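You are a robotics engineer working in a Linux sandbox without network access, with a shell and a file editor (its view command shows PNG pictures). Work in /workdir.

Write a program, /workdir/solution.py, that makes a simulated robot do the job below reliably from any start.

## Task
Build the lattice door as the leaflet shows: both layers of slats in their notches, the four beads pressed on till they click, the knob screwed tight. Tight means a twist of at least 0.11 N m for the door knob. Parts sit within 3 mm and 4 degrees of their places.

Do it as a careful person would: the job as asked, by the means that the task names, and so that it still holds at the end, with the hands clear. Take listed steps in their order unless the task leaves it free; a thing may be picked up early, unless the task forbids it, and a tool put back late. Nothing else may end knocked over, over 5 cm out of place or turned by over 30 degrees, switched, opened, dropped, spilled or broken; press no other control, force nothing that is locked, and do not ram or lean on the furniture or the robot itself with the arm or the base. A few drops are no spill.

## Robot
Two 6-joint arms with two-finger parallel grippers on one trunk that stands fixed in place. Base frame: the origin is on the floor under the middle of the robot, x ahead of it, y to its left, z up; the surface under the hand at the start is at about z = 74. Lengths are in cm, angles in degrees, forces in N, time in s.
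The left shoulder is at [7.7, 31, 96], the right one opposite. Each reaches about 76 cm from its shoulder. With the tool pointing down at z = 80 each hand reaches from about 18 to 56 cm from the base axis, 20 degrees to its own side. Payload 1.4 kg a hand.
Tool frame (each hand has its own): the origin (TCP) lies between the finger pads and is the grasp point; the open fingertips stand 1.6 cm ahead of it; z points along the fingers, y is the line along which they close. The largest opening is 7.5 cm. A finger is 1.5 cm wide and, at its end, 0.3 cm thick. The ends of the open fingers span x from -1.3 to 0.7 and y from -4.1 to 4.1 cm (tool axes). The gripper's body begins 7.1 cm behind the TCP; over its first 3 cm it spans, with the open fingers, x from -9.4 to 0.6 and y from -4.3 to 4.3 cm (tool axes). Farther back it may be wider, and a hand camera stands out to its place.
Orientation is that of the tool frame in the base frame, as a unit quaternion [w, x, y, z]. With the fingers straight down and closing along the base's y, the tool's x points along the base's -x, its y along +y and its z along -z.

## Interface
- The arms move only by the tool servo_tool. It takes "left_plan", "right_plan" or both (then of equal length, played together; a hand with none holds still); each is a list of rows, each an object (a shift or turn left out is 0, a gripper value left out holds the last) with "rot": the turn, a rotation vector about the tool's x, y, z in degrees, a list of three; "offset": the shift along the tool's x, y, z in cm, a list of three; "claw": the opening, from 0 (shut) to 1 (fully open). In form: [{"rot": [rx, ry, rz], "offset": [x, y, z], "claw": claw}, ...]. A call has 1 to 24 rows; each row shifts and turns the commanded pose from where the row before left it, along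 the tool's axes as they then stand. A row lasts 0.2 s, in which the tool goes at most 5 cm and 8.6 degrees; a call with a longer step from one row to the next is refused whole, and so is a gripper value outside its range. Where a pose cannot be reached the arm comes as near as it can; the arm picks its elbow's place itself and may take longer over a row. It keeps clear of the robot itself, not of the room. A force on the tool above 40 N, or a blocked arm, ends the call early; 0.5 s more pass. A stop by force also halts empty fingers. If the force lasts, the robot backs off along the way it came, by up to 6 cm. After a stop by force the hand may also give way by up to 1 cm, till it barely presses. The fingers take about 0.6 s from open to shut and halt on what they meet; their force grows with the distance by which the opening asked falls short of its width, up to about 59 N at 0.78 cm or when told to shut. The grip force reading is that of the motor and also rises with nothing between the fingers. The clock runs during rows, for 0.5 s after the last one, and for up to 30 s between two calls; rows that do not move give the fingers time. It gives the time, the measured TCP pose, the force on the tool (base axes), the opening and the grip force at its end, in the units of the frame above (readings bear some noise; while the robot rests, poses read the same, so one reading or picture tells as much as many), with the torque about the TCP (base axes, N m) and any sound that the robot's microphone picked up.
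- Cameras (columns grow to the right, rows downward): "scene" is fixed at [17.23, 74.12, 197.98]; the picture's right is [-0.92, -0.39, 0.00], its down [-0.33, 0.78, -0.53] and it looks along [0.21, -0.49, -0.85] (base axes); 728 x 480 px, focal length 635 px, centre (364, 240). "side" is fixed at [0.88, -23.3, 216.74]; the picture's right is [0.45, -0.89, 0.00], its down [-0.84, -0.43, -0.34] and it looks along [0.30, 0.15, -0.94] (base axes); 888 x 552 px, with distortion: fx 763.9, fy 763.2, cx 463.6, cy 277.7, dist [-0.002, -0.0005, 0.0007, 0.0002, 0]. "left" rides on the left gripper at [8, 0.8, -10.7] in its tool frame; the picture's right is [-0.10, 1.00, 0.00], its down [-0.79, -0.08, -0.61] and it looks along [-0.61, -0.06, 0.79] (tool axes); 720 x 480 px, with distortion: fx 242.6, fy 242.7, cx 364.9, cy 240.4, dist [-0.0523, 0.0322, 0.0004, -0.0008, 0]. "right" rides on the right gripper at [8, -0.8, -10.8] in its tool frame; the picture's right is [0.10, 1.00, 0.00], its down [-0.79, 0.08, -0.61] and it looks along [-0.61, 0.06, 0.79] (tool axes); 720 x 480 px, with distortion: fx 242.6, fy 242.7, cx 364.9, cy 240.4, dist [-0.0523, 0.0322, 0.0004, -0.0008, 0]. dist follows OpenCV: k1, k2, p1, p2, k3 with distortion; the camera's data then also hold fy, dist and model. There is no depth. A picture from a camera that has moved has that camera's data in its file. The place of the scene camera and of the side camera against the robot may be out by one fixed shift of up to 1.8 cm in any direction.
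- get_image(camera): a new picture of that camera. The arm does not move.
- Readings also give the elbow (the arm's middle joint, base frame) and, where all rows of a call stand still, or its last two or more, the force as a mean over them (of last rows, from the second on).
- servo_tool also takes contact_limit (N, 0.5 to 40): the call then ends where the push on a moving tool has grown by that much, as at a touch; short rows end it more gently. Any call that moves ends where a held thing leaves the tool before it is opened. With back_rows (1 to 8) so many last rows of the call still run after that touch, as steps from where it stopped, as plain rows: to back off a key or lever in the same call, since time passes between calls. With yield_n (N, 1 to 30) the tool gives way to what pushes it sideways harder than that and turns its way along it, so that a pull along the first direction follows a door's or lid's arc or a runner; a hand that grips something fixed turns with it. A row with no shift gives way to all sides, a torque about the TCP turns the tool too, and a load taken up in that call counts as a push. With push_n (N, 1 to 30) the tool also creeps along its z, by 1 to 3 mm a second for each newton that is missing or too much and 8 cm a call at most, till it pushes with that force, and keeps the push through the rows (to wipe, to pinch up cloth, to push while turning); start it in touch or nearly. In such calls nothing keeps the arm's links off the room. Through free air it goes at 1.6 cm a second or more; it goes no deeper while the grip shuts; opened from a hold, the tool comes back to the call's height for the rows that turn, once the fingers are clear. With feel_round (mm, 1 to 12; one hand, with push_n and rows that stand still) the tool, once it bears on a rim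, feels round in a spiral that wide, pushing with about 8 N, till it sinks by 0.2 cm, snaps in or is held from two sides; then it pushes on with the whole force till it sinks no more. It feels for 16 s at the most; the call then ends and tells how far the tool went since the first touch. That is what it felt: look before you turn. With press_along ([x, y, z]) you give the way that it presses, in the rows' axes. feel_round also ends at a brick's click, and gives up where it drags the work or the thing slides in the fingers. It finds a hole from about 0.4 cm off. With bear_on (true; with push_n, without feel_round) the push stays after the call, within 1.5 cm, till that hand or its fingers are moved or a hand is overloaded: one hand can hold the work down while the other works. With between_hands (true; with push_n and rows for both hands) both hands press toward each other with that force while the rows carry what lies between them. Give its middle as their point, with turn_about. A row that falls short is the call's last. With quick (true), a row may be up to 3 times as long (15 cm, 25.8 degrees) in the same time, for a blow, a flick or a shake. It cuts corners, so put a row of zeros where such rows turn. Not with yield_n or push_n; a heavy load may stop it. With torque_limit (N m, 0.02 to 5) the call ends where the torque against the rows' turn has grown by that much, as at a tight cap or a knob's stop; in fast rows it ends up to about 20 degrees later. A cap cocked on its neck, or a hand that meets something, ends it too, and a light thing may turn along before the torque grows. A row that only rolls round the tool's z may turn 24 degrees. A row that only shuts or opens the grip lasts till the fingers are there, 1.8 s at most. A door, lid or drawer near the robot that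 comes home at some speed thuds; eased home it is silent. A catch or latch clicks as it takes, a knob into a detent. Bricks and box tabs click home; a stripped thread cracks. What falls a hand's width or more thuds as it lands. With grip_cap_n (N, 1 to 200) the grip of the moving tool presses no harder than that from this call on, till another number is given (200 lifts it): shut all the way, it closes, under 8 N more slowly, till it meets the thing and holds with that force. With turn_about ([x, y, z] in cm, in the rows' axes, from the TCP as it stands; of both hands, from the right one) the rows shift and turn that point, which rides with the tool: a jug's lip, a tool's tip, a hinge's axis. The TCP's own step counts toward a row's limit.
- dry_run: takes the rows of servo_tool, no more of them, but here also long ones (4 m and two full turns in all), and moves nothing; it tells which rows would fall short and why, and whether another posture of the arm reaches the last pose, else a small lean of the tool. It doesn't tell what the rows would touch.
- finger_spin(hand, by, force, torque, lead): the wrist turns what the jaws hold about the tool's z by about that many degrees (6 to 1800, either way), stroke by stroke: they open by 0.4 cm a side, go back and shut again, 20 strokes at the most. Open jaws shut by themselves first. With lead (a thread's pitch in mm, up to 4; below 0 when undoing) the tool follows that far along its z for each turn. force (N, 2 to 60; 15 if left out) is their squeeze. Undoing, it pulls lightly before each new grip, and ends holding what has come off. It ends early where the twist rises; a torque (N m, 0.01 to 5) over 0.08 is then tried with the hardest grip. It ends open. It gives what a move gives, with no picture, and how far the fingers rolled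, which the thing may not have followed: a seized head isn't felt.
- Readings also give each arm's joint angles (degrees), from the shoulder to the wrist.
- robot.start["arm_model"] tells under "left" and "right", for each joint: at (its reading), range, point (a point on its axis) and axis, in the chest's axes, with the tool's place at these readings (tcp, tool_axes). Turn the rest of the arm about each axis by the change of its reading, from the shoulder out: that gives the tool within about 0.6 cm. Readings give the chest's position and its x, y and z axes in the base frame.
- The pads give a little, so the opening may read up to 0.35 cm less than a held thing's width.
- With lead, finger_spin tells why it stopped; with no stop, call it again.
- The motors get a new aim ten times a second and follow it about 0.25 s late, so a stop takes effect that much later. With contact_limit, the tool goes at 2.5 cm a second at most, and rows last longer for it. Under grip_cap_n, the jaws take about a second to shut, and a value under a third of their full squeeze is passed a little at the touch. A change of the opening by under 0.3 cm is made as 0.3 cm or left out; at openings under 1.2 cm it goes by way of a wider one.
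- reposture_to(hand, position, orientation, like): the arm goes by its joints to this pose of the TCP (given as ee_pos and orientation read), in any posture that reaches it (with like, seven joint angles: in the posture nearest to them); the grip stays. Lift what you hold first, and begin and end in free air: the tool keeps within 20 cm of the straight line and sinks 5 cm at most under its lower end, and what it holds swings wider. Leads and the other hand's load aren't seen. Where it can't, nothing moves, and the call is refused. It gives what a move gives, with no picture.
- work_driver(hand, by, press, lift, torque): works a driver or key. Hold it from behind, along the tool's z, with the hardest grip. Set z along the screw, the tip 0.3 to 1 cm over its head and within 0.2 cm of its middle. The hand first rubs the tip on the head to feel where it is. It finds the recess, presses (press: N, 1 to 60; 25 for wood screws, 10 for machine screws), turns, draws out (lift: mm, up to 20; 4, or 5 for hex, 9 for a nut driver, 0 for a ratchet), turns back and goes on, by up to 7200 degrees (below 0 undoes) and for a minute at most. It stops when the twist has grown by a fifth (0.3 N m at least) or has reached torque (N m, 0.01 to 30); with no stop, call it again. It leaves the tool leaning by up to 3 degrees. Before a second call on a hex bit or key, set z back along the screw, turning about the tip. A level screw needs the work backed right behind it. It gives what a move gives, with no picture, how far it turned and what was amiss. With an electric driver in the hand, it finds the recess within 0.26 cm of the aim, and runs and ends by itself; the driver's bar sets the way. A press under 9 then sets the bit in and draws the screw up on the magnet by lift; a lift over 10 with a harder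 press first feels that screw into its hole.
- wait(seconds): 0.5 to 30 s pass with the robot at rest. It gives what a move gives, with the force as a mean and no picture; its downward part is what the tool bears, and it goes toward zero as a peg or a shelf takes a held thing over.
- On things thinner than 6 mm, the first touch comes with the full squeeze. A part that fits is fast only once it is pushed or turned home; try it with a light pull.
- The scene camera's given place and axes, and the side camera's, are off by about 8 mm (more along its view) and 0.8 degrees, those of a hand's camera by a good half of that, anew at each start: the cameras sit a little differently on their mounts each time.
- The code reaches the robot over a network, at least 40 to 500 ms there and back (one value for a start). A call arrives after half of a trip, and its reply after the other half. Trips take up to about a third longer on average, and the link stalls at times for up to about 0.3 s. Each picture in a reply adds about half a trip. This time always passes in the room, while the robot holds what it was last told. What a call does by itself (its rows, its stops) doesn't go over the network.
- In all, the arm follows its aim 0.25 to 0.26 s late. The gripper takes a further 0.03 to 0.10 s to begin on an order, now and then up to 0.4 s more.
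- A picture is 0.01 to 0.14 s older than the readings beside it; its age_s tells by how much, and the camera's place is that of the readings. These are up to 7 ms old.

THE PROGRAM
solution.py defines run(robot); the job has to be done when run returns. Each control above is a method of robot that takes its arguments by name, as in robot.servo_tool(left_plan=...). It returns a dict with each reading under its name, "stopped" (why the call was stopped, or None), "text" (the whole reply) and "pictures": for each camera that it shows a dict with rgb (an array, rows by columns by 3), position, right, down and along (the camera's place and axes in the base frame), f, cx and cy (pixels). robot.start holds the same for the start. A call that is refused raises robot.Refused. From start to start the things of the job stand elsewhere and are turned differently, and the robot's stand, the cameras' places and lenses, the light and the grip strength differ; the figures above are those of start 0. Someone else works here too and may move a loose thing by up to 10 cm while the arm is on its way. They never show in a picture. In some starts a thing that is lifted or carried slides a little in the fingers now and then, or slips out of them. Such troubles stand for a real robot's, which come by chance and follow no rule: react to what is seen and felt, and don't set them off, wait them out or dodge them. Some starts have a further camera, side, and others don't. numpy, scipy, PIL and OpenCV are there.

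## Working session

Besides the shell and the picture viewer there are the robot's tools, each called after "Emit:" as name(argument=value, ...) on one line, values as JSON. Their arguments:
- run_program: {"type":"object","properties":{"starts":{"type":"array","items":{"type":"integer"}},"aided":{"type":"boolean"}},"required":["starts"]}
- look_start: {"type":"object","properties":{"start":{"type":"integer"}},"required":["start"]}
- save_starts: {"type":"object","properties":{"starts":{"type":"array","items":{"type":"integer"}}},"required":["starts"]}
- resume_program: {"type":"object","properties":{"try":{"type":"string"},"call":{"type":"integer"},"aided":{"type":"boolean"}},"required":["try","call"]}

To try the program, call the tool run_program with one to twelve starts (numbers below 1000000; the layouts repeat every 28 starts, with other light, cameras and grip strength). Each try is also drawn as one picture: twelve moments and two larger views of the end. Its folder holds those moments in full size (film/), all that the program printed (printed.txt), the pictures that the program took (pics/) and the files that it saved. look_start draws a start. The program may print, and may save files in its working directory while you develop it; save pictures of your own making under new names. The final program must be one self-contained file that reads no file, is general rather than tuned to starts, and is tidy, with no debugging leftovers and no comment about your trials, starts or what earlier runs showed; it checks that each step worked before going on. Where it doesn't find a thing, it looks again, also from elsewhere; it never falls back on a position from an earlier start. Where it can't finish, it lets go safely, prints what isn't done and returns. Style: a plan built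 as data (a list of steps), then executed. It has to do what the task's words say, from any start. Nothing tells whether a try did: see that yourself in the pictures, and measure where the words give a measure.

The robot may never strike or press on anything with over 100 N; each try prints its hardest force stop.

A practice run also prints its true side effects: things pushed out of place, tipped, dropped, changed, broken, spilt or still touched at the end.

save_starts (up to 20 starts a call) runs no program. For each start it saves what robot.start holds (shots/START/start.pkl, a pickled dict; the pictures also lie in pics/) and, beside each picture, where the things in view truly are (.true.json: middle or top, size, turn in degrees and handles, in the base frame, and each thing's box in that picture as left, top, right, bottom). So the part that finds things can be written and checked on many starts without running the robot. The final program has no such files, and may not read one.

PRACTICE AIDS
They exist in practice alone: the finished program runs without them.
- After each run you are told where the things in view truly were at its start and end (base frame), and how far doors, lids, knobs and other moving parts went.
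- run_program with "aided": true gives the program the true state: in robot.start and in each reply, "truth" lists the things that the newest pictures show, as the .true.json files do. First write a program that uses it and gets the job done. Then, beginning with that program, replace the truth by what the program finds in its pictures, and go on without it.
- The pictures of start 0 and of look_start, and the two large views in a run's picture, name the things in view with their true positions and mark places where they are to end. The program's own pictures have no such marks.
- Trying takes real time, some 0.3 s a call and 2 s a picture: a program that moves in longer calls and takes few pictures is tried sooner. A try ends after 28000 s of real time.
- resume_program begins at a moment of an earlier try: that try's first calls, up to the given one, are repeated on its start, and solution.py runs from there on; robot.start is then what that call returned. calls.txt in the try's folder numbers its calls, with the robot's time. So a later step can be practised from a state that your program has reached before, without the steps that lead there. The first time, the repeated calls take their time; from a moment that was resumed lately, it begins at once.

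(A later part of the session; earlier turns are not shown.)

```bash
cd /workdir && sed -n 640,890p solution.py
```

```text
    start = np.concatenate([arm.errors for arm in arms] + [door_pose[:2, 3], [yaw_of(door_pose)]])
    x = least_squares(residuals, start, loss="soft_l1", f_scale=2, max_nfev=30).x
    for index, arm in enumerate(arms):
        arm.errors = x[index * count:(index + 1) * count]
    return flat(x[-3], x[-2], TABLE, x[-1]), norm(misfits(x)[0][:, :3], axis=1)


# ---------------------------------------------------------------- the table and what lies on it

CELL = 0.25
MAP_X, MAP_Y = np.arange(8, 100, CELL), np.arange(-84, 84, CELL)
MAP_POINTS = vec(MAP_X[:, None], MAP_Y[None], TABLE + 0.45)
# Wood is redder than WOOD; the slats are paler than PALE, the frame and the beads darker, the knob paler than BRASS.
WOOD, PALE, BRASS = 0.27, -1.6, -1.3


def mosaic(views, covered):
    """The colours of the table's plane from above, and where it was seen."""
    total, weight = np.zeros(MAP_POINTS.shape), np.zeros(MAP_POINTS.shape[:2])
    for view in views:
        eye = view.camera[:3, 3]
        pixels, seen = view.in_sight(apply(inv(view.camera), MAP_POINTS), view.gripper_mask(6) | view.mask(covered, 2))
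        sharpness = seen * ((eye[2] - TABLE) / norm(MAP_POINTS - eye, axis=-1) ** 3) ** 2
        sharpness *= np.where(MAP_Y * view.arm.side > -10, 1, 0.1)
        total += sharpness[..., None] * view.sample(view.colours, pixels)
        weight += sharpness
    seen = weight > 2e-10
    return total / np.maximum(weight, 1e-12)[..., None] * seen[..., None], seen


def cells(points):
    """The map's rows and columns under these points."""
    return (np.clip(((points[..., 0] - MAP_X[0]) / CELL).round().astype(int), 0, len(MAP_X) - 1),
            np.clip(((points[..., 1] - MAP_Y[0]) / CELL).round().astype(int), 0, len(MAP_Y) - 1))


def footprint(points, margin=0.0):
    """The cells under a convex solid, widened by the margin."""
    covered = np.zeros(MAP_POINTS.shape[:2], np.uint8)
    cv2.fillConvexPoly(covered, cv2.convexHull(np.stack(cells(points)[::-1], -1).astype(np.int32)), 1)
    return distance_to(covered > 0) <= margin


def distance_to(region):
    return cv2.distanceTransform((~region).astype(np.uint8), cv2.DIST_L2, 5) * CELL


def blobs(region):
    count, labels = cv2.connectedComponents(region.astype(np.uint8), connectivity=4)
    areas = np.bincount(labels.ravel()) * CELL ** 2
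    return [labels == i for i in range(1, count) if areas[i] > 2]


def best_bar(evidence, kinds, centre, reach):
    """The bar that covers most of the evidence (1 for, -1 against) near the centre, with its gain."""
    offsets = np.arange(-reach, reach, CELL)
    patch = vec(offsets[:, None], offsets[None], 0)
    best = (-np.inf,)
    for yaw in np.arange(0, 180, 1.5):
        turned = flat(*centre, TABLE, yaw)
        picture = evidence[cells(apply(turned, patch))]
        for kind in kinds:
            box = tuple(int(round(side / CELL)) for side in kind.size[1::-1])
            gains = cv2.boxFilter(picture, -1, box, normalize=False, borderType=cv2.BORDER_CONSTANT) * CELL ** 2
            row, column = np.unravel_index(gains.argmax(), gains.shape)
            if gains[row, column] > best[0]:
                half_cell = [CELL / 2 * (side % 2 == 0) for side in box[::-1]]
                middle = offsets[row] - half_cell[0], offsets[column] - half_cell[1], 0
                best = gains[row, column], Part(kind, turned @ pose(middle))
    return best


class Part:
    """A loose part: x along it, the origin on its underside."""

    def __init__(self, kind, where):
        self.kind, self.pose = kind, where

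    @property
    def solid(self):
        return apply(self.pose, corners(self.kind.size))


def level(m):
    """The pose flat on the table that is nearest to this one."""
    return flat(m[0, 3], m[1, 3], TABLE, yaw_of(m))


def locate_bar(view, kind, guess):
    """The slat or bead that lies on the table near the guess, flat or on edge, or None."""
    hidden, spread, fits = view.gripper_mask(), (1, 1, 0.01, 0.02, 0.02, 3), []
    height, width, length = sorted(kind.size)
    for shape, doubt in ((Kind(kind.name, (length, width, height)), 0), (Kind(kind.name, (length, height, width)), 0.1)):
        rough = view.fit(partial(bar_outline, shape), guess, spread, (16, 10, 6, 4), hidden, by_colour=True)
        fine = view.fit(partial(bar_edges, shape), rough.pose, spread, (3, 2), hidden)
        fits.append(((rough.score + fine.score) / 2 - doubt, Part(shape, level(fine.pose))))
    score, part = max(fits, key=lambda fit: fit[0])
    return part if score > 0.55 else None


def locate_knob(view, guess):
    """The knob, standing or lying, whose silhouette covers the brass near the guess best, or None."""
    zoom, to_camera = 2, inv(view.camera)
    corner = view.project(apply(to_camera, raised(guess, 1.3)[:3, 3])) - 50
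    window = corner + np.dstack(np.meshgrid(*[np.arange(0, 100, 1 / zoom)] * 2))
    brassy = np.minimum(view.colours[..., 0] / 0.15 - 1, (view.colours[..., 2] - BRASS) / 0.4)
    brass = view.sample(np.clip(brassy, -1, 1) * ~view.gripper_mask(2), window)
    pieces = [np.vstack([circle(radius, 24) + (0, 0, z) for z, radius in piece]) for piece in KNOB_PROFILE]

    def silhouette(kind, x):
        where = to_camera @ guess @ flat(*x[:2], 0, 30 * x[2]) @ (LYING if kind == LYING_KNOB else np.eye(4))
        covered = np.zeros(brass.shape, np.uint8)
        for piece in pieces:
            outline = (view.project(apply(where, piece)) - corner) * zoom * 16
            cv2.fillConvexPoly(covered, cv2.convexHull(outline.astype(np.int32)), 1, shift=4)
        return covered

    fits = []
    for kind, turn in [(KNOB, 0)] + [(LYING_KNOB, turn) for turn in range(0, 12, 2)]:
        simplex = np.vstack([np.zeros(3), 0.6 * np.eye(3)]) + (0, 0, turn)
        result = minimize(lambda x: -(silhouette(kind, x) * brass).sum(), simplex[0], method="Nelder-Mead",
                          options={"initial_simplex": simplex, "xatol": 0.01, "fatol": 2})
        fits.append((result.fun, kind, result.x * (1, 1, kind == LYING_KNOB)))
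    _, kind, x = min(fits, key=lambda fit: fit[0])
    inside = silhouette(kind, x) > 0
    around = (cv2.dilate(inside.astype(np.uint8), np.ones((15, 15))) > 0) & ~inside
    contrast = brass[inside].sum() / (inside.sum() + 1) - brass[around].sum() / (around.sum() + 1)
    return Part(kind, guess @ flat(*x[:2], 0, 30 * x[2])) if contrast > 1 else None


def locate(view, kind, guess):
    return locate_knob(view, guess) if kind in KNOBS else locate_bar(view, kind, guess)


def relief(door, parts):
    """How high the door and the loose parts stand over each cell."""
    heights = door.height(apply(inv(door.pose), MAP_POINTS))
    for part in parts:
        heights[footprint(part.solid)] = part.kind.size[2]
    return heights


def resting(kind, spots, heights):
    """The poses in which a bar comes to rest when it falls on the relief at these spots."""
    along = np.linspace(-0.5, 0.5, 16) * kind.size[0]
    under = cv2.dilate(heights, np.ones((5, 5)))[cells(apply(spots, vec(along, 0, 0)))]
    slopes = (under[:, None, 8:] - under[:, :8, None]) / (along[8:] - along[:8, None])
    middles = (under[:, :8, None] - slopes * along[:8, None]).reshape(len(spots), -1)
    slope = slopes.reshape(len(spots), -1)[range(len(spots)), middles.argmax(1)]
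    return spots @ pose(vec(0, 0, middles.max(1)), vec(0, -np.degrees(np.arctan(slope)), 0))


def locate_fallen(views, fallen, door, parts):
    """A bar that fell near this pose, found by its edges and by wood of its colour where none is known to be, or None."""
    kind, heights = fallen.kind, relief(door, parts)
    alike = SLATS if kind in SLATS else BEADS
    known = [part.solid for part in parts if part.kind in alike]
    known += [apply(door.pose @ place.pose, corners(place.kind.size)) for place in door.filled if place.kind in alike]
    if kind in BEADS:
        rail = corners((FRAME_SIZE, (FRAME_SIZE - WINDOW) / 2, FRAME_TOP)) + (0, (FRAME_SIZE + WINDOW) / 4, 0)
        known += list(apply(door.pose @ flat(0, 0, 0, [0, 90, 180, 270]), rail))
    evidence = []
    for view in views:
        its_colour = (view.colours[..., 0] > WOOD) & ((view.colours[..., 2] > PALE) == (kind in SLATS))
        evidence.append((view, np.where(its_colour, np.where(view.mask(known, 2), 0.1, 1), -1), view.gripper_mask()))
    top = vec(*grid(np.linspace(-0.48, 0.48, 24), [-0.4, 0, 0.4], [1])) * kind.size

    def cover(poses):
        shares = []
        for view, image, hidden in evidence:
            pixels, seen = view.in_sight(apply(inv(view.camera) @ poses, top), hidden)
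            column, row = (pixels * seen[..., None]).round().astype(int).transpose(2, 0, 1)
            shares.append((image[row, column] * seen).mean(1))
        return np.mean(shares, axis=0)

    def refined(guess):
        for view, _, hidden in evidence:
            guess = view.fit(partial(bar_top, kind), guess, (0.4, 0.3, 0.03, 0.5, 0.3, 3), (8, 5, 3), hidden).pose
        scores = [view.fit(partial(bar_top, kind), guess, (0.1, 0.06, 0.06, 1, 0.3, 0.3), (3, 2), hidden).score
                  for view, _, hidden in evidence]
        return min(scores) + cover(guess[None])[0], guess

    x, y, yaw = grid(*[np.arange(-11, 11.1, 0.6)] * 2, np.arange(-90, 90, 3))
    poses = resting(kind, level(fallen.pose) @ flat(x, y, 0, yaw), heights)
    score, best = max(map(refined, poses[np.argsort(-cover(poses))[:60]]), key=lambda pair: pair[0])
    return Part(kind, best) if score > 0.75 else None


def opened(region, width):
    """The region without all that is narrower than the width."""
    kernel = np.ones((int(width / CELL) | 1,) * 2)
    return cv2.morphologyEx(region.astype(np.uint8), cv2.MORPH_OPEN, kernel) > 0


def find_parts(colours, seen, top):
    """The slats and beads that a mosaic shows on the table's top, and what may be the knob, the likeliest first."""
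    def surrounded(solid):
        beside = footprint(solid, 1.5) & ~footprint(solid, 0.7) & seen
        return (abs(redness[beside]) < 0.2).sum() / (beside.sum() + 1)

    redness, parts, knobs = colours[..., 0], [], []
    wood = (redness > WOOD) & top
    for blob in blobs(wood & (distance_to(opened(wood, 5.5)) > 2)):
        points = MAP_POINTS[blob]
        centre, reach = points[:, :2].mean(0), norm(np.ptp(points, axis=0)) / 2 + 3
        if reach < 6.5 and surrounded(points) > 0.6:
            knobs.append((np.maximum(redness[blob] - WOOD, 0).sum(), Part(LYING_KNOB, flat(*centre, TABLE, 0))))
        near = distance_to(blob) < 0.6
        rest = near.copy()
        while 6.5 < reach < 30 and rest.sum() * CELL ** 2 > 14:
            evidence = np.where(near, np.clip(redness / WOOD - 1, -1, rest), -1.0 * seen).astype(np.float32)
            _, part = best_bar(evidence, BARS, centre, reach)
            dark = np.median(colours[footprint(part.solid), 2]) < PALE
            evidence[(evidence > 0) & ((colours[..., 2] < -2.45 * redness) != dark)] *= 0.3
            gain, part = best_bar(evidence, BEADS if dark else SLATS, centre, reach)
            if gain < (0.72 if dark else 0.55) * np.prod(part.kind.size[:2]) or surrounded(part.solid) < 0.3:
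                break
            parts.append(part)
            rest &= ~footprint(part.solid, 0.5)
    return parts + [knob for size, knob in sorted(knobs, key=lambda pair: -pair[0])[:3] if size > 3]


class Table:
    """What a survey shows: the top, the loose parts on it and the tall things to keep off."""

    def __init__(self, views, door):
        plate = corners((2 * PLATE[0], 2 * PLATE[1], PLATE[2]), bottom=80)
        colours, seen = mosaic(views, [door.solid, plate])
        bare = seen & (abs(colours[..., 0]) < 0.13) & (colours[..., 1] < 0.45)
        wide = [blob for blob in blobs(opened(bare, 4)) if blob.sum() * CELL ** 2 > 200 and MAP_POINTS[blob][:, 0].mean() > 25]
        self.top = footprint(MAP_POINTS[np.any(wide, axis=0)])
        self.to_edge = distance_to(~self.top)
        found = [part for part in find_parts(colours, seen, self.to_edge > 0.5) if self.to_edge[cells(part.pose[:3, 3])] > 1.6]
        knobs = (locate_knob(view, part.pose) for part in found if part.kind in KNOBS
                 for view in sorted(views, key=lambda view: norm(view.camera[:3, 3] - part.pose[:3, 3])) if view.shows(part.solid))
        self.parts = [part for part in found if part.kind in BARS] + list(islice(filter(None, knobs), 1))
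        known = [bare, ~self.top, footprint(door.solid, 3)] + [footprint(part.solid, 1.5) for part in self.parts]
        self.to_tall = distance_to(opened(~np.any(known, axis=0), 4))


# ---------------------------------------------------------------- reach

CARRY = 7.0
PARK = {side: hand_pose(28, 45 * side, 95, 20 * side) for side in (1, -1)}
# Points of the hand in tool axes: those that can meet the room, with their radii ...
HAND = np.array([(-9.4, 4.3, -5.4), (-9.4, -4.3, -5.4), (0.6, 4.6, -5.4), (0.6, -4.6, -5.4), (8, 0, -10.7)])
HAND_RADII = np.array([0.05, 0.05, 0.05, 0.05, 3.0])
# ... and those that the robot keeps off its own plate, with how far.
GUARDED = np.array([(-9.2, 4.3, -2.7), (-9.2, -4.3, -2.7), (0.6, 4.6, -2.7), (0.6, -4.6, -2.7), (8, 0, -10.7), (0, 0, TIP)])
GUARDED_RADII = np.array([3.7, 3.7, 3.7, 3.7, 4.9, 3.0])
```

```bash
cd /workdir && sed -n 1040,1535p solution.py
```

```text
class Chooser:
    """Weighs the ways to take parts from the table and to bring them to their places."""

    def __init__(self, arms, reach):
        self.arms, self.reach, self.door, self.table = arms, reach, reach.door, reach.table

    def nearer_arm(self, point):
        return min(self.arms, key=lambda arm: norm(shoulder(arm.side) - point))

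    def others(self, part, *reserved):
        """The distance to everything else that lies on the table, and to the reserved solids."""
        solids = [self.door.solid, *reserved] + [other.solid for other in self.table.parts if other is not part]
        return distance_to(np.any([footprint(solid) for solid in solids], axis=0))

    def taking(self, arm, kind, origins, tools, others):
        """The costs of these grasps on a part that lies at these origins."""
        poses = origins[..., None, :, :] @ tools
        room = np.minimum(self.reach.room(arm, poses), self.reach.room(arm, raised(poses, CARRY)))
        fingers = vec(*grid([-1.2, 0.5], np.array([-1, 1]) * (kind.size[1] + GRIP_PLAY + 0.5) / 2, 0.8))
        gap = others[cells(apply(poses, fingers))].min(-1)
        return strain(room) + np.where(gap > 0.2, 5 * np.maximum(1 - gap, 0), np.inf)

    def placing(self, arm, place, door=None):
        """The costs of a part's grasps at a place, for each way round."""
        tools, along, costs = grasps(place.kind)
        seats = ((self.door.pose if door is None else door) @ place.pose @ symmetries(place.kind))[:, None]
        room = np.min([self.reach.room(arm, seats @ stage @ tools) for stage in stages(place)], axis=0)
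        fits = (abs(along) <= place.leeway) & (place.kind.size[0] / 2 - along < 9)
        if place.kind == KNOB:
            fits &= tools[:, 2, 2] < -0.99
        return np.where(fits, costs + 2 * strain(room), np.inf)

    def serving(self, arm, kind, place):
        """The costs of a part's grasps for its next move toward the place, if it has one."""
        tools, _, costs = grasps(kind)
        if place is None:
            return costs
        if kind == place.kind:
            return self.placing(arm, place).min(0)
        upright = raised(inv(LYING) @ tools, TABLE)
        clear = np.minimum(*[(apply(poses, HAND)[..., 2] - HAND_RADII).min(-1) for poses in (upright, raised(tools, TABLE))])
        return strain(3 * (clear - TABLE - 0.6))

    def direct(self, part, place, others):
        """The cheapest grasp that brings a part straight to a place, or None."""
        tools, origins, options = grasps(part.kind)[0], part.pose @ symmetries(part.kind), []
        for arm in self.arms if part.kind == place.kind else []:
            total = self.taking(arm, part.kind, origins, tools, others)[:, None] + self.placing(arm, place)
            end, turn, index = np.unravel_index(total.argmin(), total.shape)
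            options.append(Grasp(total.min(), arm, part, origins[end], tools[index], symmetries(part.kind)[turn], None))
        return cheapest(options)

    def spots(self, kind, place, others):
        """Free spots for a part, and the costs of going on from there toward the place, straight or by a detour."""
        spots = flat(*grid(np.arange(22, 60, 2.5), np.arange(-55, 56, 2.5), [TABLE], np.arange(0, 360, 22.5)))
        free = np.min([others, self.table.to_edge, self.table.to_tall - 2], axis=0)
        gap = free[cells(apply(spots, spine(kind)))].min(-1) - kind.size[1] / 2
        chosen = (gap > 1.6) & (to_plate(apply(spots, spine(kind))) > 4)
        spots, gap, onward = spots[chosen], gap[chosen], []
        for arm in self.arms:
            tools, serving = grasps(kind)[0], self.serving(arm, kind, place)
            best, detour = np.argsort(serving)[:12:3], 25 if np.isfinite(serving).any() else 50
            onward.append((self.taking(arm, kind, spots, tools[best], others) + serving[best]).min(1))
            onward.append(self.taking(arm, kind, spots, tools[:13][::-3 if kind in BARS else 1], others).min(1) + detour)
        costs = np.min(onward, axis=0) + 6 / np.minimum(gap, 6)
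        return spots[np.isfinite(costs)], costs[np.isfinite(costs)]

    def putting(self, arm, kind, tool, spots, costs, others):
        """The cheapest of these spots to set down a part that is held by this grasp, and its cost."""
        if not len(spots):
            return np.inf, None
        costs = costs + self.taking(arm, kind, spots, tool[None], others)[:, 0]
        return costs.min(), Part(kind, spots[costs.argmin()])

    def transfer(self, part, place, *reserved):
        """The cheapest grasp that brings a part to a spot from which it can go on, or None."""
        if part.kind not in BARS + KNOBS:
            return None
        tools, _, costs = grasps(part.kind)
        origins, others, options = part.pose @ symmetries(part.kind), self.others(part, *reserved), []
        takings = [self.taking(arm, part.kind, origins, tools, self.others(part)) + costs for arm in self.arms]
        for kind, axes in rests(part.kind) if np.isfinite(takings).any() else []:
            spots = self.spots(kind, place, others)
            for arm, taking in zip(self.arms, takings):
                if kind != part.kind:
                    taking = taking + self.serving(arm, part.kind, KNOB_PLACE)
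                for end, index in zip(*np.unravel_index(np.argsort(taking, axis=None)[:12], taking.shape)):
                    if np.isfinite(taking[end, index]):
                        cost, spot = self.putting(arm, kind, inv(axes) @ tools[index], *spots, others)
                        options.append(Grasp(taking[end, index] + cost, arm, part, origins[end], tools[index], None, spot))
            if cheapest(options):
                break
        return cheapest(options)

    def retrieving(self, part):
        """The cheapest grasp on a bar that lies on top of other things, or None."""
        tools, _, costs = grasps(part.kind)
        origins, heights = part.pose @ HALF_TURNS, relief(self.door, self.table.parts)
        poses = origins[:, None] @ tools
        beside = np.array([-2, -1, 1, 2]) * 0.4 + np.array([-1, -1, 1, 1]) * part.kind.size[1] / 2
        tips = apply(poses, vec(*grid([-1, 0, 0.5], beside, [TIP])))
        clashes = np.maximum(TABLE + heights[cells(tips)] - tips[..., 2], 0).max(-1)
        options = []
        for arm in self.arms:
            total = strain(np.minimum(*[self.reach.room(arm, raised(poses, up)) for up in (0, CARRY - 3)])) + costs + 20 * clashes
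            end, index = np.unravel_index(total.argmin(), total.shape)
            options.append(Grasp(total.min(), arm, part, origins[end], tools[index], None, None))
        return cheapest(options)

    def part_for(self, place):
        """The part for a place, leaving fit parts for the other open places of its kind."""
        places = [place] + [other for other in PLACES if other.kind == place.kind and other not in self.door.filled + [place]]
        parts = [part for part in self.table.parts if part.kind.name.endswith(place.kind.name)]
        if not parts:
            raise Trouble(f"no {place.kind.name} is to be seen")
        costs = np.zeros((len(places), len(parts)))
        for column, part in enumerate(parts):
            others, nearer = self.others(part), self.nearer_arm(part.pose[:3, 3])
            for row, other in enumerate(places):
                grasp = self.direct(part, other, others)
                detour = 40 + norm(part.pose[:2, 3]) / 10 + min(self.placing(nearer, other).min(), 40)
                costs[row, column] = grasp.cost if grasp else detour
        costs[0] *= 1.1
        return parts[linear_sum_assignment(costs[:len(parts)])[1][0]]

    def outlook(self, arm, points, direction):
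        """The pose from which a hand's camera sees these points best, slanting from this direction."""
        middle = points.mean(0)
        x, y, z, yaw, lean = grid(np.arange(-18, 13, 3), np.arange(-15, 16, 3), TABLE + np.array([9, 13, 17]),
                                  np.arange(-90, 91, 30), [-15, 0, 15, 30])
        tools = hand_pose(middle[0] + x, middle[1] + y, z, azimuth_of(arm.side, middle) + yaw, lean)
        cameras = tools @ arm.mount()
        seen, rays = apply(inv(cameras), points), cameras[:, None, :3, 3] - points
        across, down = (seen[..., i] / np.maximum(seen[..., 2], 0.5) for i in (0, 1))
        clear = (abs(across) < 1.3) & (abs(down) < 0.85) & ((down < -0.15) | (abs(across) > 0.35 + 0.9 * down))
        slant = (rays @ direction / rays[..., 2]).mean(1)
        turn = norm(twist(inv(arm.goal) @ tools)[:, 3:], axis=1)
        costs = (strain(self.reach.room(arm, tools)) + 40 * (1 - clear.mean(1)) + 8 * abs(slant - 0.6)
                 + norm(rays, axis=-1).max(1) / 4 + turn / 60)
        return tools[costs.argmin()]

    def touching(self, arm, tip, shift, most_tilt):
        """The cheapest way to set the shut fingertips on this point and to move them by the shift."""
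        tilt, roll = grid(np.arange(-min(most_tilt, 24), most_tilt + 1, 4), np.arange(-105, 106, 15))
        tools = hand_pose(*tip, azimuth_of(arm.side, tip), tilt) @ pose((0, 0, -TIP), vec(0, 0, roll))
        room = np.min([self.reach.room(arm, pose(way) @ raised(tools, up)) for way in (0 * shift, shift) for up in (0, CARRY)], axis=0)
        costs = strain(room) + abs(tilt - 8) / 12 + abs(roll) / 90 + 2 * np.maximum(-tools[:, :3, 0] @ shift / (norm(shift) + 1), 0)
        return Touch(costs.min(), arm, tools[costs.argmin()], shift)

    def awkwardness(self, kind, where, others):
        """How hard it is to take a part that lies there."""
        taking = min(self.taking(arm, kind, where @ symmetries(kind), grasps(kind)[0], others).min() for arm in self.arms)
        return min(taking, 12) + min(norm(apply(where, spine(kind)) - shoulder(arm.side), axis=1).min() for arm in self.arms) / 2

    def raking(self, part):
        """The best stroke that pushes a part to where a hand can take it, or None."""
        others, options = self.others(part), []
        free = np.min([others, self.table.to_edge - 2, self.table.to_tall - 2], axis=0)
        for point, out, move, pivot in strokes(part.kind):
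            way = part.pose @ pose(pivot) @ nudge(np.outer([0.4, 0.7, 1], move)) @ pose(-pivot)
            unturned = pose(apply(way[-1], point) - apply(part.pose, point)) @ part.pose
            crowding = np.maximum(2.5 - free[cells(apply(np.array([*way, unturned]), spine(part.kind)))], 0).max(-1)
            cost = self.awkwardness(part.kind, way[-1], others) + 5 * crowding[:-1].mean() + 2 * crowding[-1]
            for behind in (2.4, 1.5, 0.7):
                start, end = apply(part.pose, point + behind * out), apply(way[-1], point + 0.8 * out)
                for arm in self.arms if others[cells(start)] > 0.9 else []:
                    touch = self.touching(arm, start, end - start, 56)
                    options.append(touch._replace(cost=cost + touch.cost + 4 / behind))
        return cheapest(options)


# ---------------------------------------------------------------- looking and handling

# Where the left hand looks from in a survey: x, y, z, yaw, lean. The right hand mirrors it.
SURVEY = [(28, 45, 95, 20, 0), (42, 50, 102, 20, 30), (42, 24, 102, -8, 30),
          (28, 22, 95, -15, 0), (28, 4, 95, -25, 0), (38, 4, 101, -20, 22)]
# Close looks at the door for the calibration: distance short of its middle, z, yaw, lean, bank.
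CLOSE_LOOKS = [(4, 86, 0, 20, 0), (10, 86, 60, 0, 0), (8, 88, 0, 10, 20), (10, 86, -60, 0, 0), (8, 88, 0, 10, -20), (10, 84, 0, 0, 0)]

# What a hand holds: the part's kind and its pose in tool axes.
Load = namedtuple("Load", "kind pose")


def squared(held):
    """A part's pose in tool axes once the pads have squared it up between them."""
    across = held[:3, 1] * np.sign(held[1, 1])
    return pose(held[:3, 3] * [1, 0, 1], np.degrees(np.cross(across, (0, 1, 0)))) @ pose(-held[:3, 3]) @ held


def bar_score(fit, kind):
    """How well a bar fits, with extra weight on its +x end and the hole beside it."""
    marks = (fit.points[:, 0] > 0) & (abs(fit.points[:, 1]) < kind.size[1] / 2 - 0.01)
    return fit.score + 0.2 * fit.matched[marks].sum() / max(marks.sum(), 10)


class Bench:
    """The arms, and what they have found out about the door and the table."""

    def __init__(self, robot):
        self.sounds = []
        self.arms = [Arm(robot, name, self.sounds) for name in ("left", "right")]
        self.door, self.table = Door(), None
        self.unfinished = None
        self.fallen = None
        self.slides = 0

    @property
    def clicked(self):
        return self.sounds[-1:] in (["snap"], ["click"])

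    @property
    def reach(self):
        return Reach(self.door, self.table)

    @property
    def chooser(self):
        return Chooser(self.arms, self.reach)

    def swing(self, arm, goal, **options):
        load = arm.held and apply(arm.held.pose, spine(arm.held.kind))
        arm.move(self.reach.way(arm, arm.goal, goal, load), speed=4.5, **options)
        arm.recover_aim()

    def park(self, arm):
        if norm(twist(inv(arm.goal) @ PARK[arm.side])[:3]) > 4:
            self.swing(arm, PARK[arm.side])

    def travel(self, arm, goal, **options):
        """Takes a hand through free air to the goal, with the other one out of its way."""
        self.park(next(other for other in self.arms if other is not arm))
        self.swing(arm, goal, **options)

    def look_from(self, arm, goal, **options):
        self.travel(arm, goal, **options)
        return View(arm)

    def look_round(self, arm):
        return [self.look_from(arm, hand_pose(x, y * arm.side, z, yaw * arm.side, lean), opening=MAX_OPENING)
                for x, y, z, yaw, lean in SURVEY]

    def look_at(self, points, direction):
        """A close picture of these points by the nearer hand, slanting from this direction."""
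        arm = self.chooser.nearer_arm(points.mean(0))
        return self.look_from(arm, self.chooser.outlook(arm, points, direction), opening=0)

    def map_table(self, views):
        """Finds the parts in these pictures; if some are missing, looks behind the frame's rails as well."""
        self.table = Table(views, self.door)
        if len(self.table.parts) + len(self.door.filled) < len(PLACES):
            strip = vec(FRAME_SIZE / 2 + 2, np.linspace(-12, 12, 5), 0)
            sides = self.door.pose @ flat(0, 0, 0, [0, 90, 180, 270])
            self.table = Table(views + [self.look_at(apply(side, strip), side[:3, 0]) for side in sides], self.door)

    def facing_door(self, arm, short, z, yaw, lean, bank):
        """A pose on the line from the shoulder to the door's middle, short of it and within easy reach."""
        middle = self.door.pose[:3, 3]
        radius = min(norm((middle - shoulder(arm.side))[:2]) - short, 52 if lean > 15 else 46)
        return flat(*shoulder(arm.side)[:2], 0, azimuth_of(arm.side, middle)) @ hand_pose(radius, 0, z, yaw, lean, bank)

    def get_bearings(self):
        """Finds the door, calibrates both arms on it and surveys the table."""
        sightings, strays, fingers, wide, close = [], [], [], [], []
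        self.door.pose = None
        for arm in self.arms:
            arm.errors = USUAL_ERRORS

        def sight(view, fit):
            """Adds a picture to the calibration. Returns whether it agrees with the others."""
            if not is_door(fit) or len(fit.points) < 260:
                return False
            sightings.append((view.arm, view.q, inv(view.camera) @ fit.pose))
            where, misfits = calibrate(self.arms, sightings, fingers, self.door.pose)
            agrees = misfits.max() < 0.55 and norm(view.arm.errors[16:]) < 0.9
            if not agrees:
                strays.append(sightings.pop())
                if len(strays) > 2 or not sightings:
                    raise Trouble("the door frame has moved")
                where, _ = calibrate(self.arms, sightings, fingers, self.door.pose)
            self.door.pose = where
            return agrees

        def look_closely(arm, look):
            close.append(self.look_from(arm, self.facing_door(arm, *look)))
            return sight(close[-1], self.door.fit(close[-1], self.door.pose))

        for arm in self.arms:
            views = self.look_round(arm)
            fingers += [(arm, tip) for tip in map(locate_fingers, views) if tip is not None]
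            view, fit = self.search_door(views[-3:])
            sight(view, fit)
            for look in CLOSE_LOOKS:
                look_closely(arm, look)
            for other in views[2:]:
                if other is not view:
                    sight(other, self.door.fit(other, self.door.pose))
            if sum(seer is arm for seer, _, _ in sightings) < 5:
                raise Trouble("the door frame is not seen well enough")
            wide += views
        # Both arms have met the door in one place only if the first still finds it there.
        if not any(look_closely(self.arms[0], look) for look in CLOSE_LOOKS[:2]):
            raise Trouble("the door frame has moved")
        self.door.pose = max(self.door.pose @ HALF_TURNS, key=lambda way: sum(self.door.stud_sign(view, way) for view in close))
        self.map_table(wide)

    def search_door(self, views):
        """Finds the door in these pictures. Returns the one that shows it best, and the fit."""
        view, fit = max(((view, self.door.search(view)) for view in views), key=lambda pair: pair[1].matched.sum())
        turned = fit.pose @ flat(0, 0, 0, [0, 90, 180, 270])
        if self.door.pose is not None:
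            turned = turned[[abs(yaw_of(inv(self.door.pose) @ turned)).argmin()]]
        fit = max((self.door.fit(view, guess) for guess in turned), key=lambda fit: fit.score)
        if not is_door(fit):
            raise Trouble("the door frame is not to be seen")
        self.door.pose = level(fit.pose)
        return view, fit

    def survey(self):
        """Looks over the whole table again."""
        left, right = (self.look_round(arm) for arm in self.arms)
        self.search_door(left[-2:] + right[-2:])
        self.map_table(left + right)

    def see_door(self, view, *covered):
        """The door's pose as this arm meets it here; these solids may hide some of it."""
        held = view.arm.held
        if held:
            covered += (apply(view.tool @ held.pose, corners(held.kind.size)),)
        fit = self.door.fit(view, self.door.pose, covered)
        if not is_door(fit) or norm(apply(fit.pose, FRAME_BOX) - self.door.solid, axis=1).max() > 1.5:
            raise Trouble("the door frame is not where it was")
        self.door.pose = level(fit.pose)
        return fit.pose

    def see_load(self, view):
        """Measures how a bar lies in the fingers, and makes sure that it has not slid in them."""
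        kind, held = view.arm.held
        fit_bar = partial(view.fit, hidden=view.gripper_mask(1), pivot=inv(held)[:3, 3])
        guess, edges, loosely = view.tool @ held, partial(bar_edges, kind), (0.6, 0.03, 0.4, 0.1, 6, 0.4)
        rough = fit_bar(partial(bar_outline, kind), guess, loosely, (24, 14, 8), by_colour=True).pose
        steady = fit_bar(edges, guess, (0.3, 0.03, 0.02, 0.1, 0.2, 0.4), (5, 3, 2))
        slid = max(bar_score(fit_bar(edges, start, loosely, (8, 5, 3, 2)), kind) for start in (guess, rough))
        if slid - bar_score(steady, kind) > 0.2 + 0.15 * self.slides:
            self.slides += 1
            raise Trouble(f"the {kind.name} has slid in the fingers")
        view.arm.held = Load(kind, inv(view.tool) @ steady.pose)

    def sight_part(self, arm, part, origin, goal, opening):
        """Looks at a part from above the goal. Returns how far it is from where it was thought to be."""
        found = locate(self.look_from(arm, raised(goal, CARRY), opening=opening), part.kind, origin)
        if not found:
            raise Trouble(f"the {part.kind.name} is not where it was")
        part.kind, part.pose = found.kind, found.pose
        return found.pose @ inv(origin)

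    def take(self, grasp):
        """Takes a part from the table. Returns False if it lies otherwise than the grasp expects."""
        arm, part, kind = grasp.arm, grasp.part, grasp.part.kind
        goal = grasp.origin @ grasp.tool
        change = self.sight_part(arm, part, grasp.origin, goal, kind.size[1] + GRIP_PLAY)
        if part.kind != kind or abs(yaw_of(change)) > 12 or self.reach.room(arm, change @ goal) < -0.6:
            return False
        self.lower(arm, change @ goal)
        if arm.tool[2, 3] > goal[2, 3] + 0.62:
            raise Trouble(f"the fingers do not come down beside the {kind.name}")
        self.table.parts.remove(part)
        self.grip(arm, kind, part.pose)
        arm.move(lifting(part.solid) @ change @ goal, speed=2.5)
        if kind in BARS:
            self.see_load(View(arm))
        return True

    def lower(self, arm, goal):
        """Brings the open fingers down to the goal, making up for the joints' lag."""
        arm.move([raised(goal, 1.5)], speed=2.5, rest=0)
        arm.move([goal], speed=0.35)
        short = arm.tool[2, 3] - goal[2, 3]
        if short > 0.25:
            arm.move([raised(goal, -min(short, 0.8))], speed=0.3)

    def grip(self, arm, kind, where):
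        held = squared(inv(arm.tool) @ where)
        arm.grip(0)
        if abs(arm.width + 0.15 - kind.size[1]) > 0.3:
            arm.grip(max(arm.width, kind.size[1]) + GRIP_PLAY)
            raise Trouble(f"the fingers missed the {kind.name}")
        arm.held = Load(kind, held)

    def release(self, arm):
        kind, arm.held = arm.held.kind, None
        arm.grip(kind.size[1] + GRIP_PLAY)

    def rise(self, arm):
        arm.move([raised(arm.goal, max(TABLE + CARRY + 1.7 - arm.goal[2, 3], 0))], speed=2)

    def put_down(self, arm, spot):
        axes = dict(rests(arm.held.kind))[spot.kind]
        goal = spot.pose @ inv(arm.held.pose @ axes)
        self.travel(arm, raised(goal, CARRY))
        arm.move([raised(goal, 1)], speed=2, rest=0)
        arm.move([raised(goal, -0.25)], speed=0.4)
        self.table.parts.append(spot)
        self.release(arm)
        self.rise(arm)

    def drag(self, arm, start, shift, force):
        """Sets the shut fingertips down at start and moves them by the shift, pushing with the force."""
        arm.move([raised(start, 1.5)], speed=2, rest=0)
        arm.move([start], speed=0.35, rest=0)
        way = pose(np.linspace(0, 1, int(norm(shift)) + 2)[:, None] * shift) @ start
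        pushes = [arm.bearing(tool, apply(tool, [(0, 0, TIP)]), force * (1 if index else np.array([0, 0, 1])))
                  for index, tool in enumerate(way)]
        arm.follow(pushes, speed=0.9, rest=2)
        arm.move([pose(-0.5 * unit(shift)) @ arm.tool], speed=1)
        self.rise(arm)

    def rake(self, part):
        """Pushes a part that no hand can take as it lies."""
        touch, origin = self.chooser.raking(part), part.pose
        if not touch:
            raise Trouble(f"the {part.kind.name} is out of reach")
        tip = apply(touch.tool, (0, 0, TIP))
        down = 1.2 * (tip[2] < TABLE + 0.5)
        change = self.sight_part(touch.arm, part, origin, touch.tool, 0)
        self.drag(touch.arm, pose(apply(change, tip) - tip) @ touch.tool, touch.shift, down * (unit(touch.shift) - (0, 0, 1)))
        self.survey()

    def fetch(self, place):
        """Gets the part for a place into a hand that can bring it there. Returns the grasp."""
        for _ in range(8):
            chooser = self.chooser
            part = chooser.part_for(place)
            grasp = chooser.direct(part, place, chooser.others(part)) or chooser.transfer(part, place)
            if not grasp:
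                self.rake(part)
            elif self.take(grasp):
                if not grasp.spot:
                    return grasp
                self.put_down(grasp.arm, grasp.spot)
        raise Trouble(f"no hand can bring a {place.kind.name} to its place")

    def empty_hands(self):
        """Lifts the hands and sets down what they still hold."""
        for arm in self.arms:
            arm.follow([])
            if arm.held and abs(arm.width + 0.15 - arm.held.kind.size[1]) > 0.4:
                self.fallen = Part(arm.held.kind, arm.tool @ arm.held.pose)
                self.release(arm)
            if norm(twist(inv(arm.aim) @ arm.reading)[:3]) > 12:
                arm.lose_aim()
            self.rise(arm)
            if arm.held:
                chooser, kind = self.chooser, arm.held.kind
                others = chooser.others(None)
                _, spot = chooser.putting(arm, kind, inv(arm.held.pose), *chooser.spots(kind, None, others), others)
                self.put_down(arm, spot)

    def retrieve(self, fallen):
        """Looks for a bar that has fallen, and moves it to a free spot if it lies on the door or on other parts."""
        where = level(fallen.pose)
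        around = apply(where, np.vstack([spine(fallen.kind), circle(8, 8)]))
        views = [self.look_at(around, side * where[:3, 1]) for side in (1, -1)]
        part = locate_fallen(views, fallen, self.door, self.table.parts)
        if not part or self.chooser.others(None)[footprint(part.solid)].min() > 0:
            return
        grasp = self.chooser.retrieving(part)
        if grasp:
            goal = grasp.origin @ grasp.tool
            self.travel(grasp.arm, raised(goal, CARRY - 3), opening=part.kind.size[1] + 1.8)
            self.lower(grasp.arm, goal)
            self.fallen = part
            self.grip(grasp.arm, part.kind, grasp.origin)
            self.fallen = None
            grasp.arm.move([raised(goal, CARRY - 1)], speed=2)
            self.empty_hands()

    def regain(self):
        """After a trouble, brings the parts back to the table and looks it over."""
        self.empty_hands()
        fallen, self.fallen = self.fallen, None
        if fallen and fallen.kind not in KNOBS:
            self.retrieve(fallen)
        if self.table:
            self.survey()

    def withdraw(self):
        self.empty_hands()
        for arm in self.arms:
            self.park(arm)


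# ---------------------------------------------------------------- the steps

class Seat:
    """A place as one arm meets it with a part in its fingers. A bar's near end is its +x end."""
```

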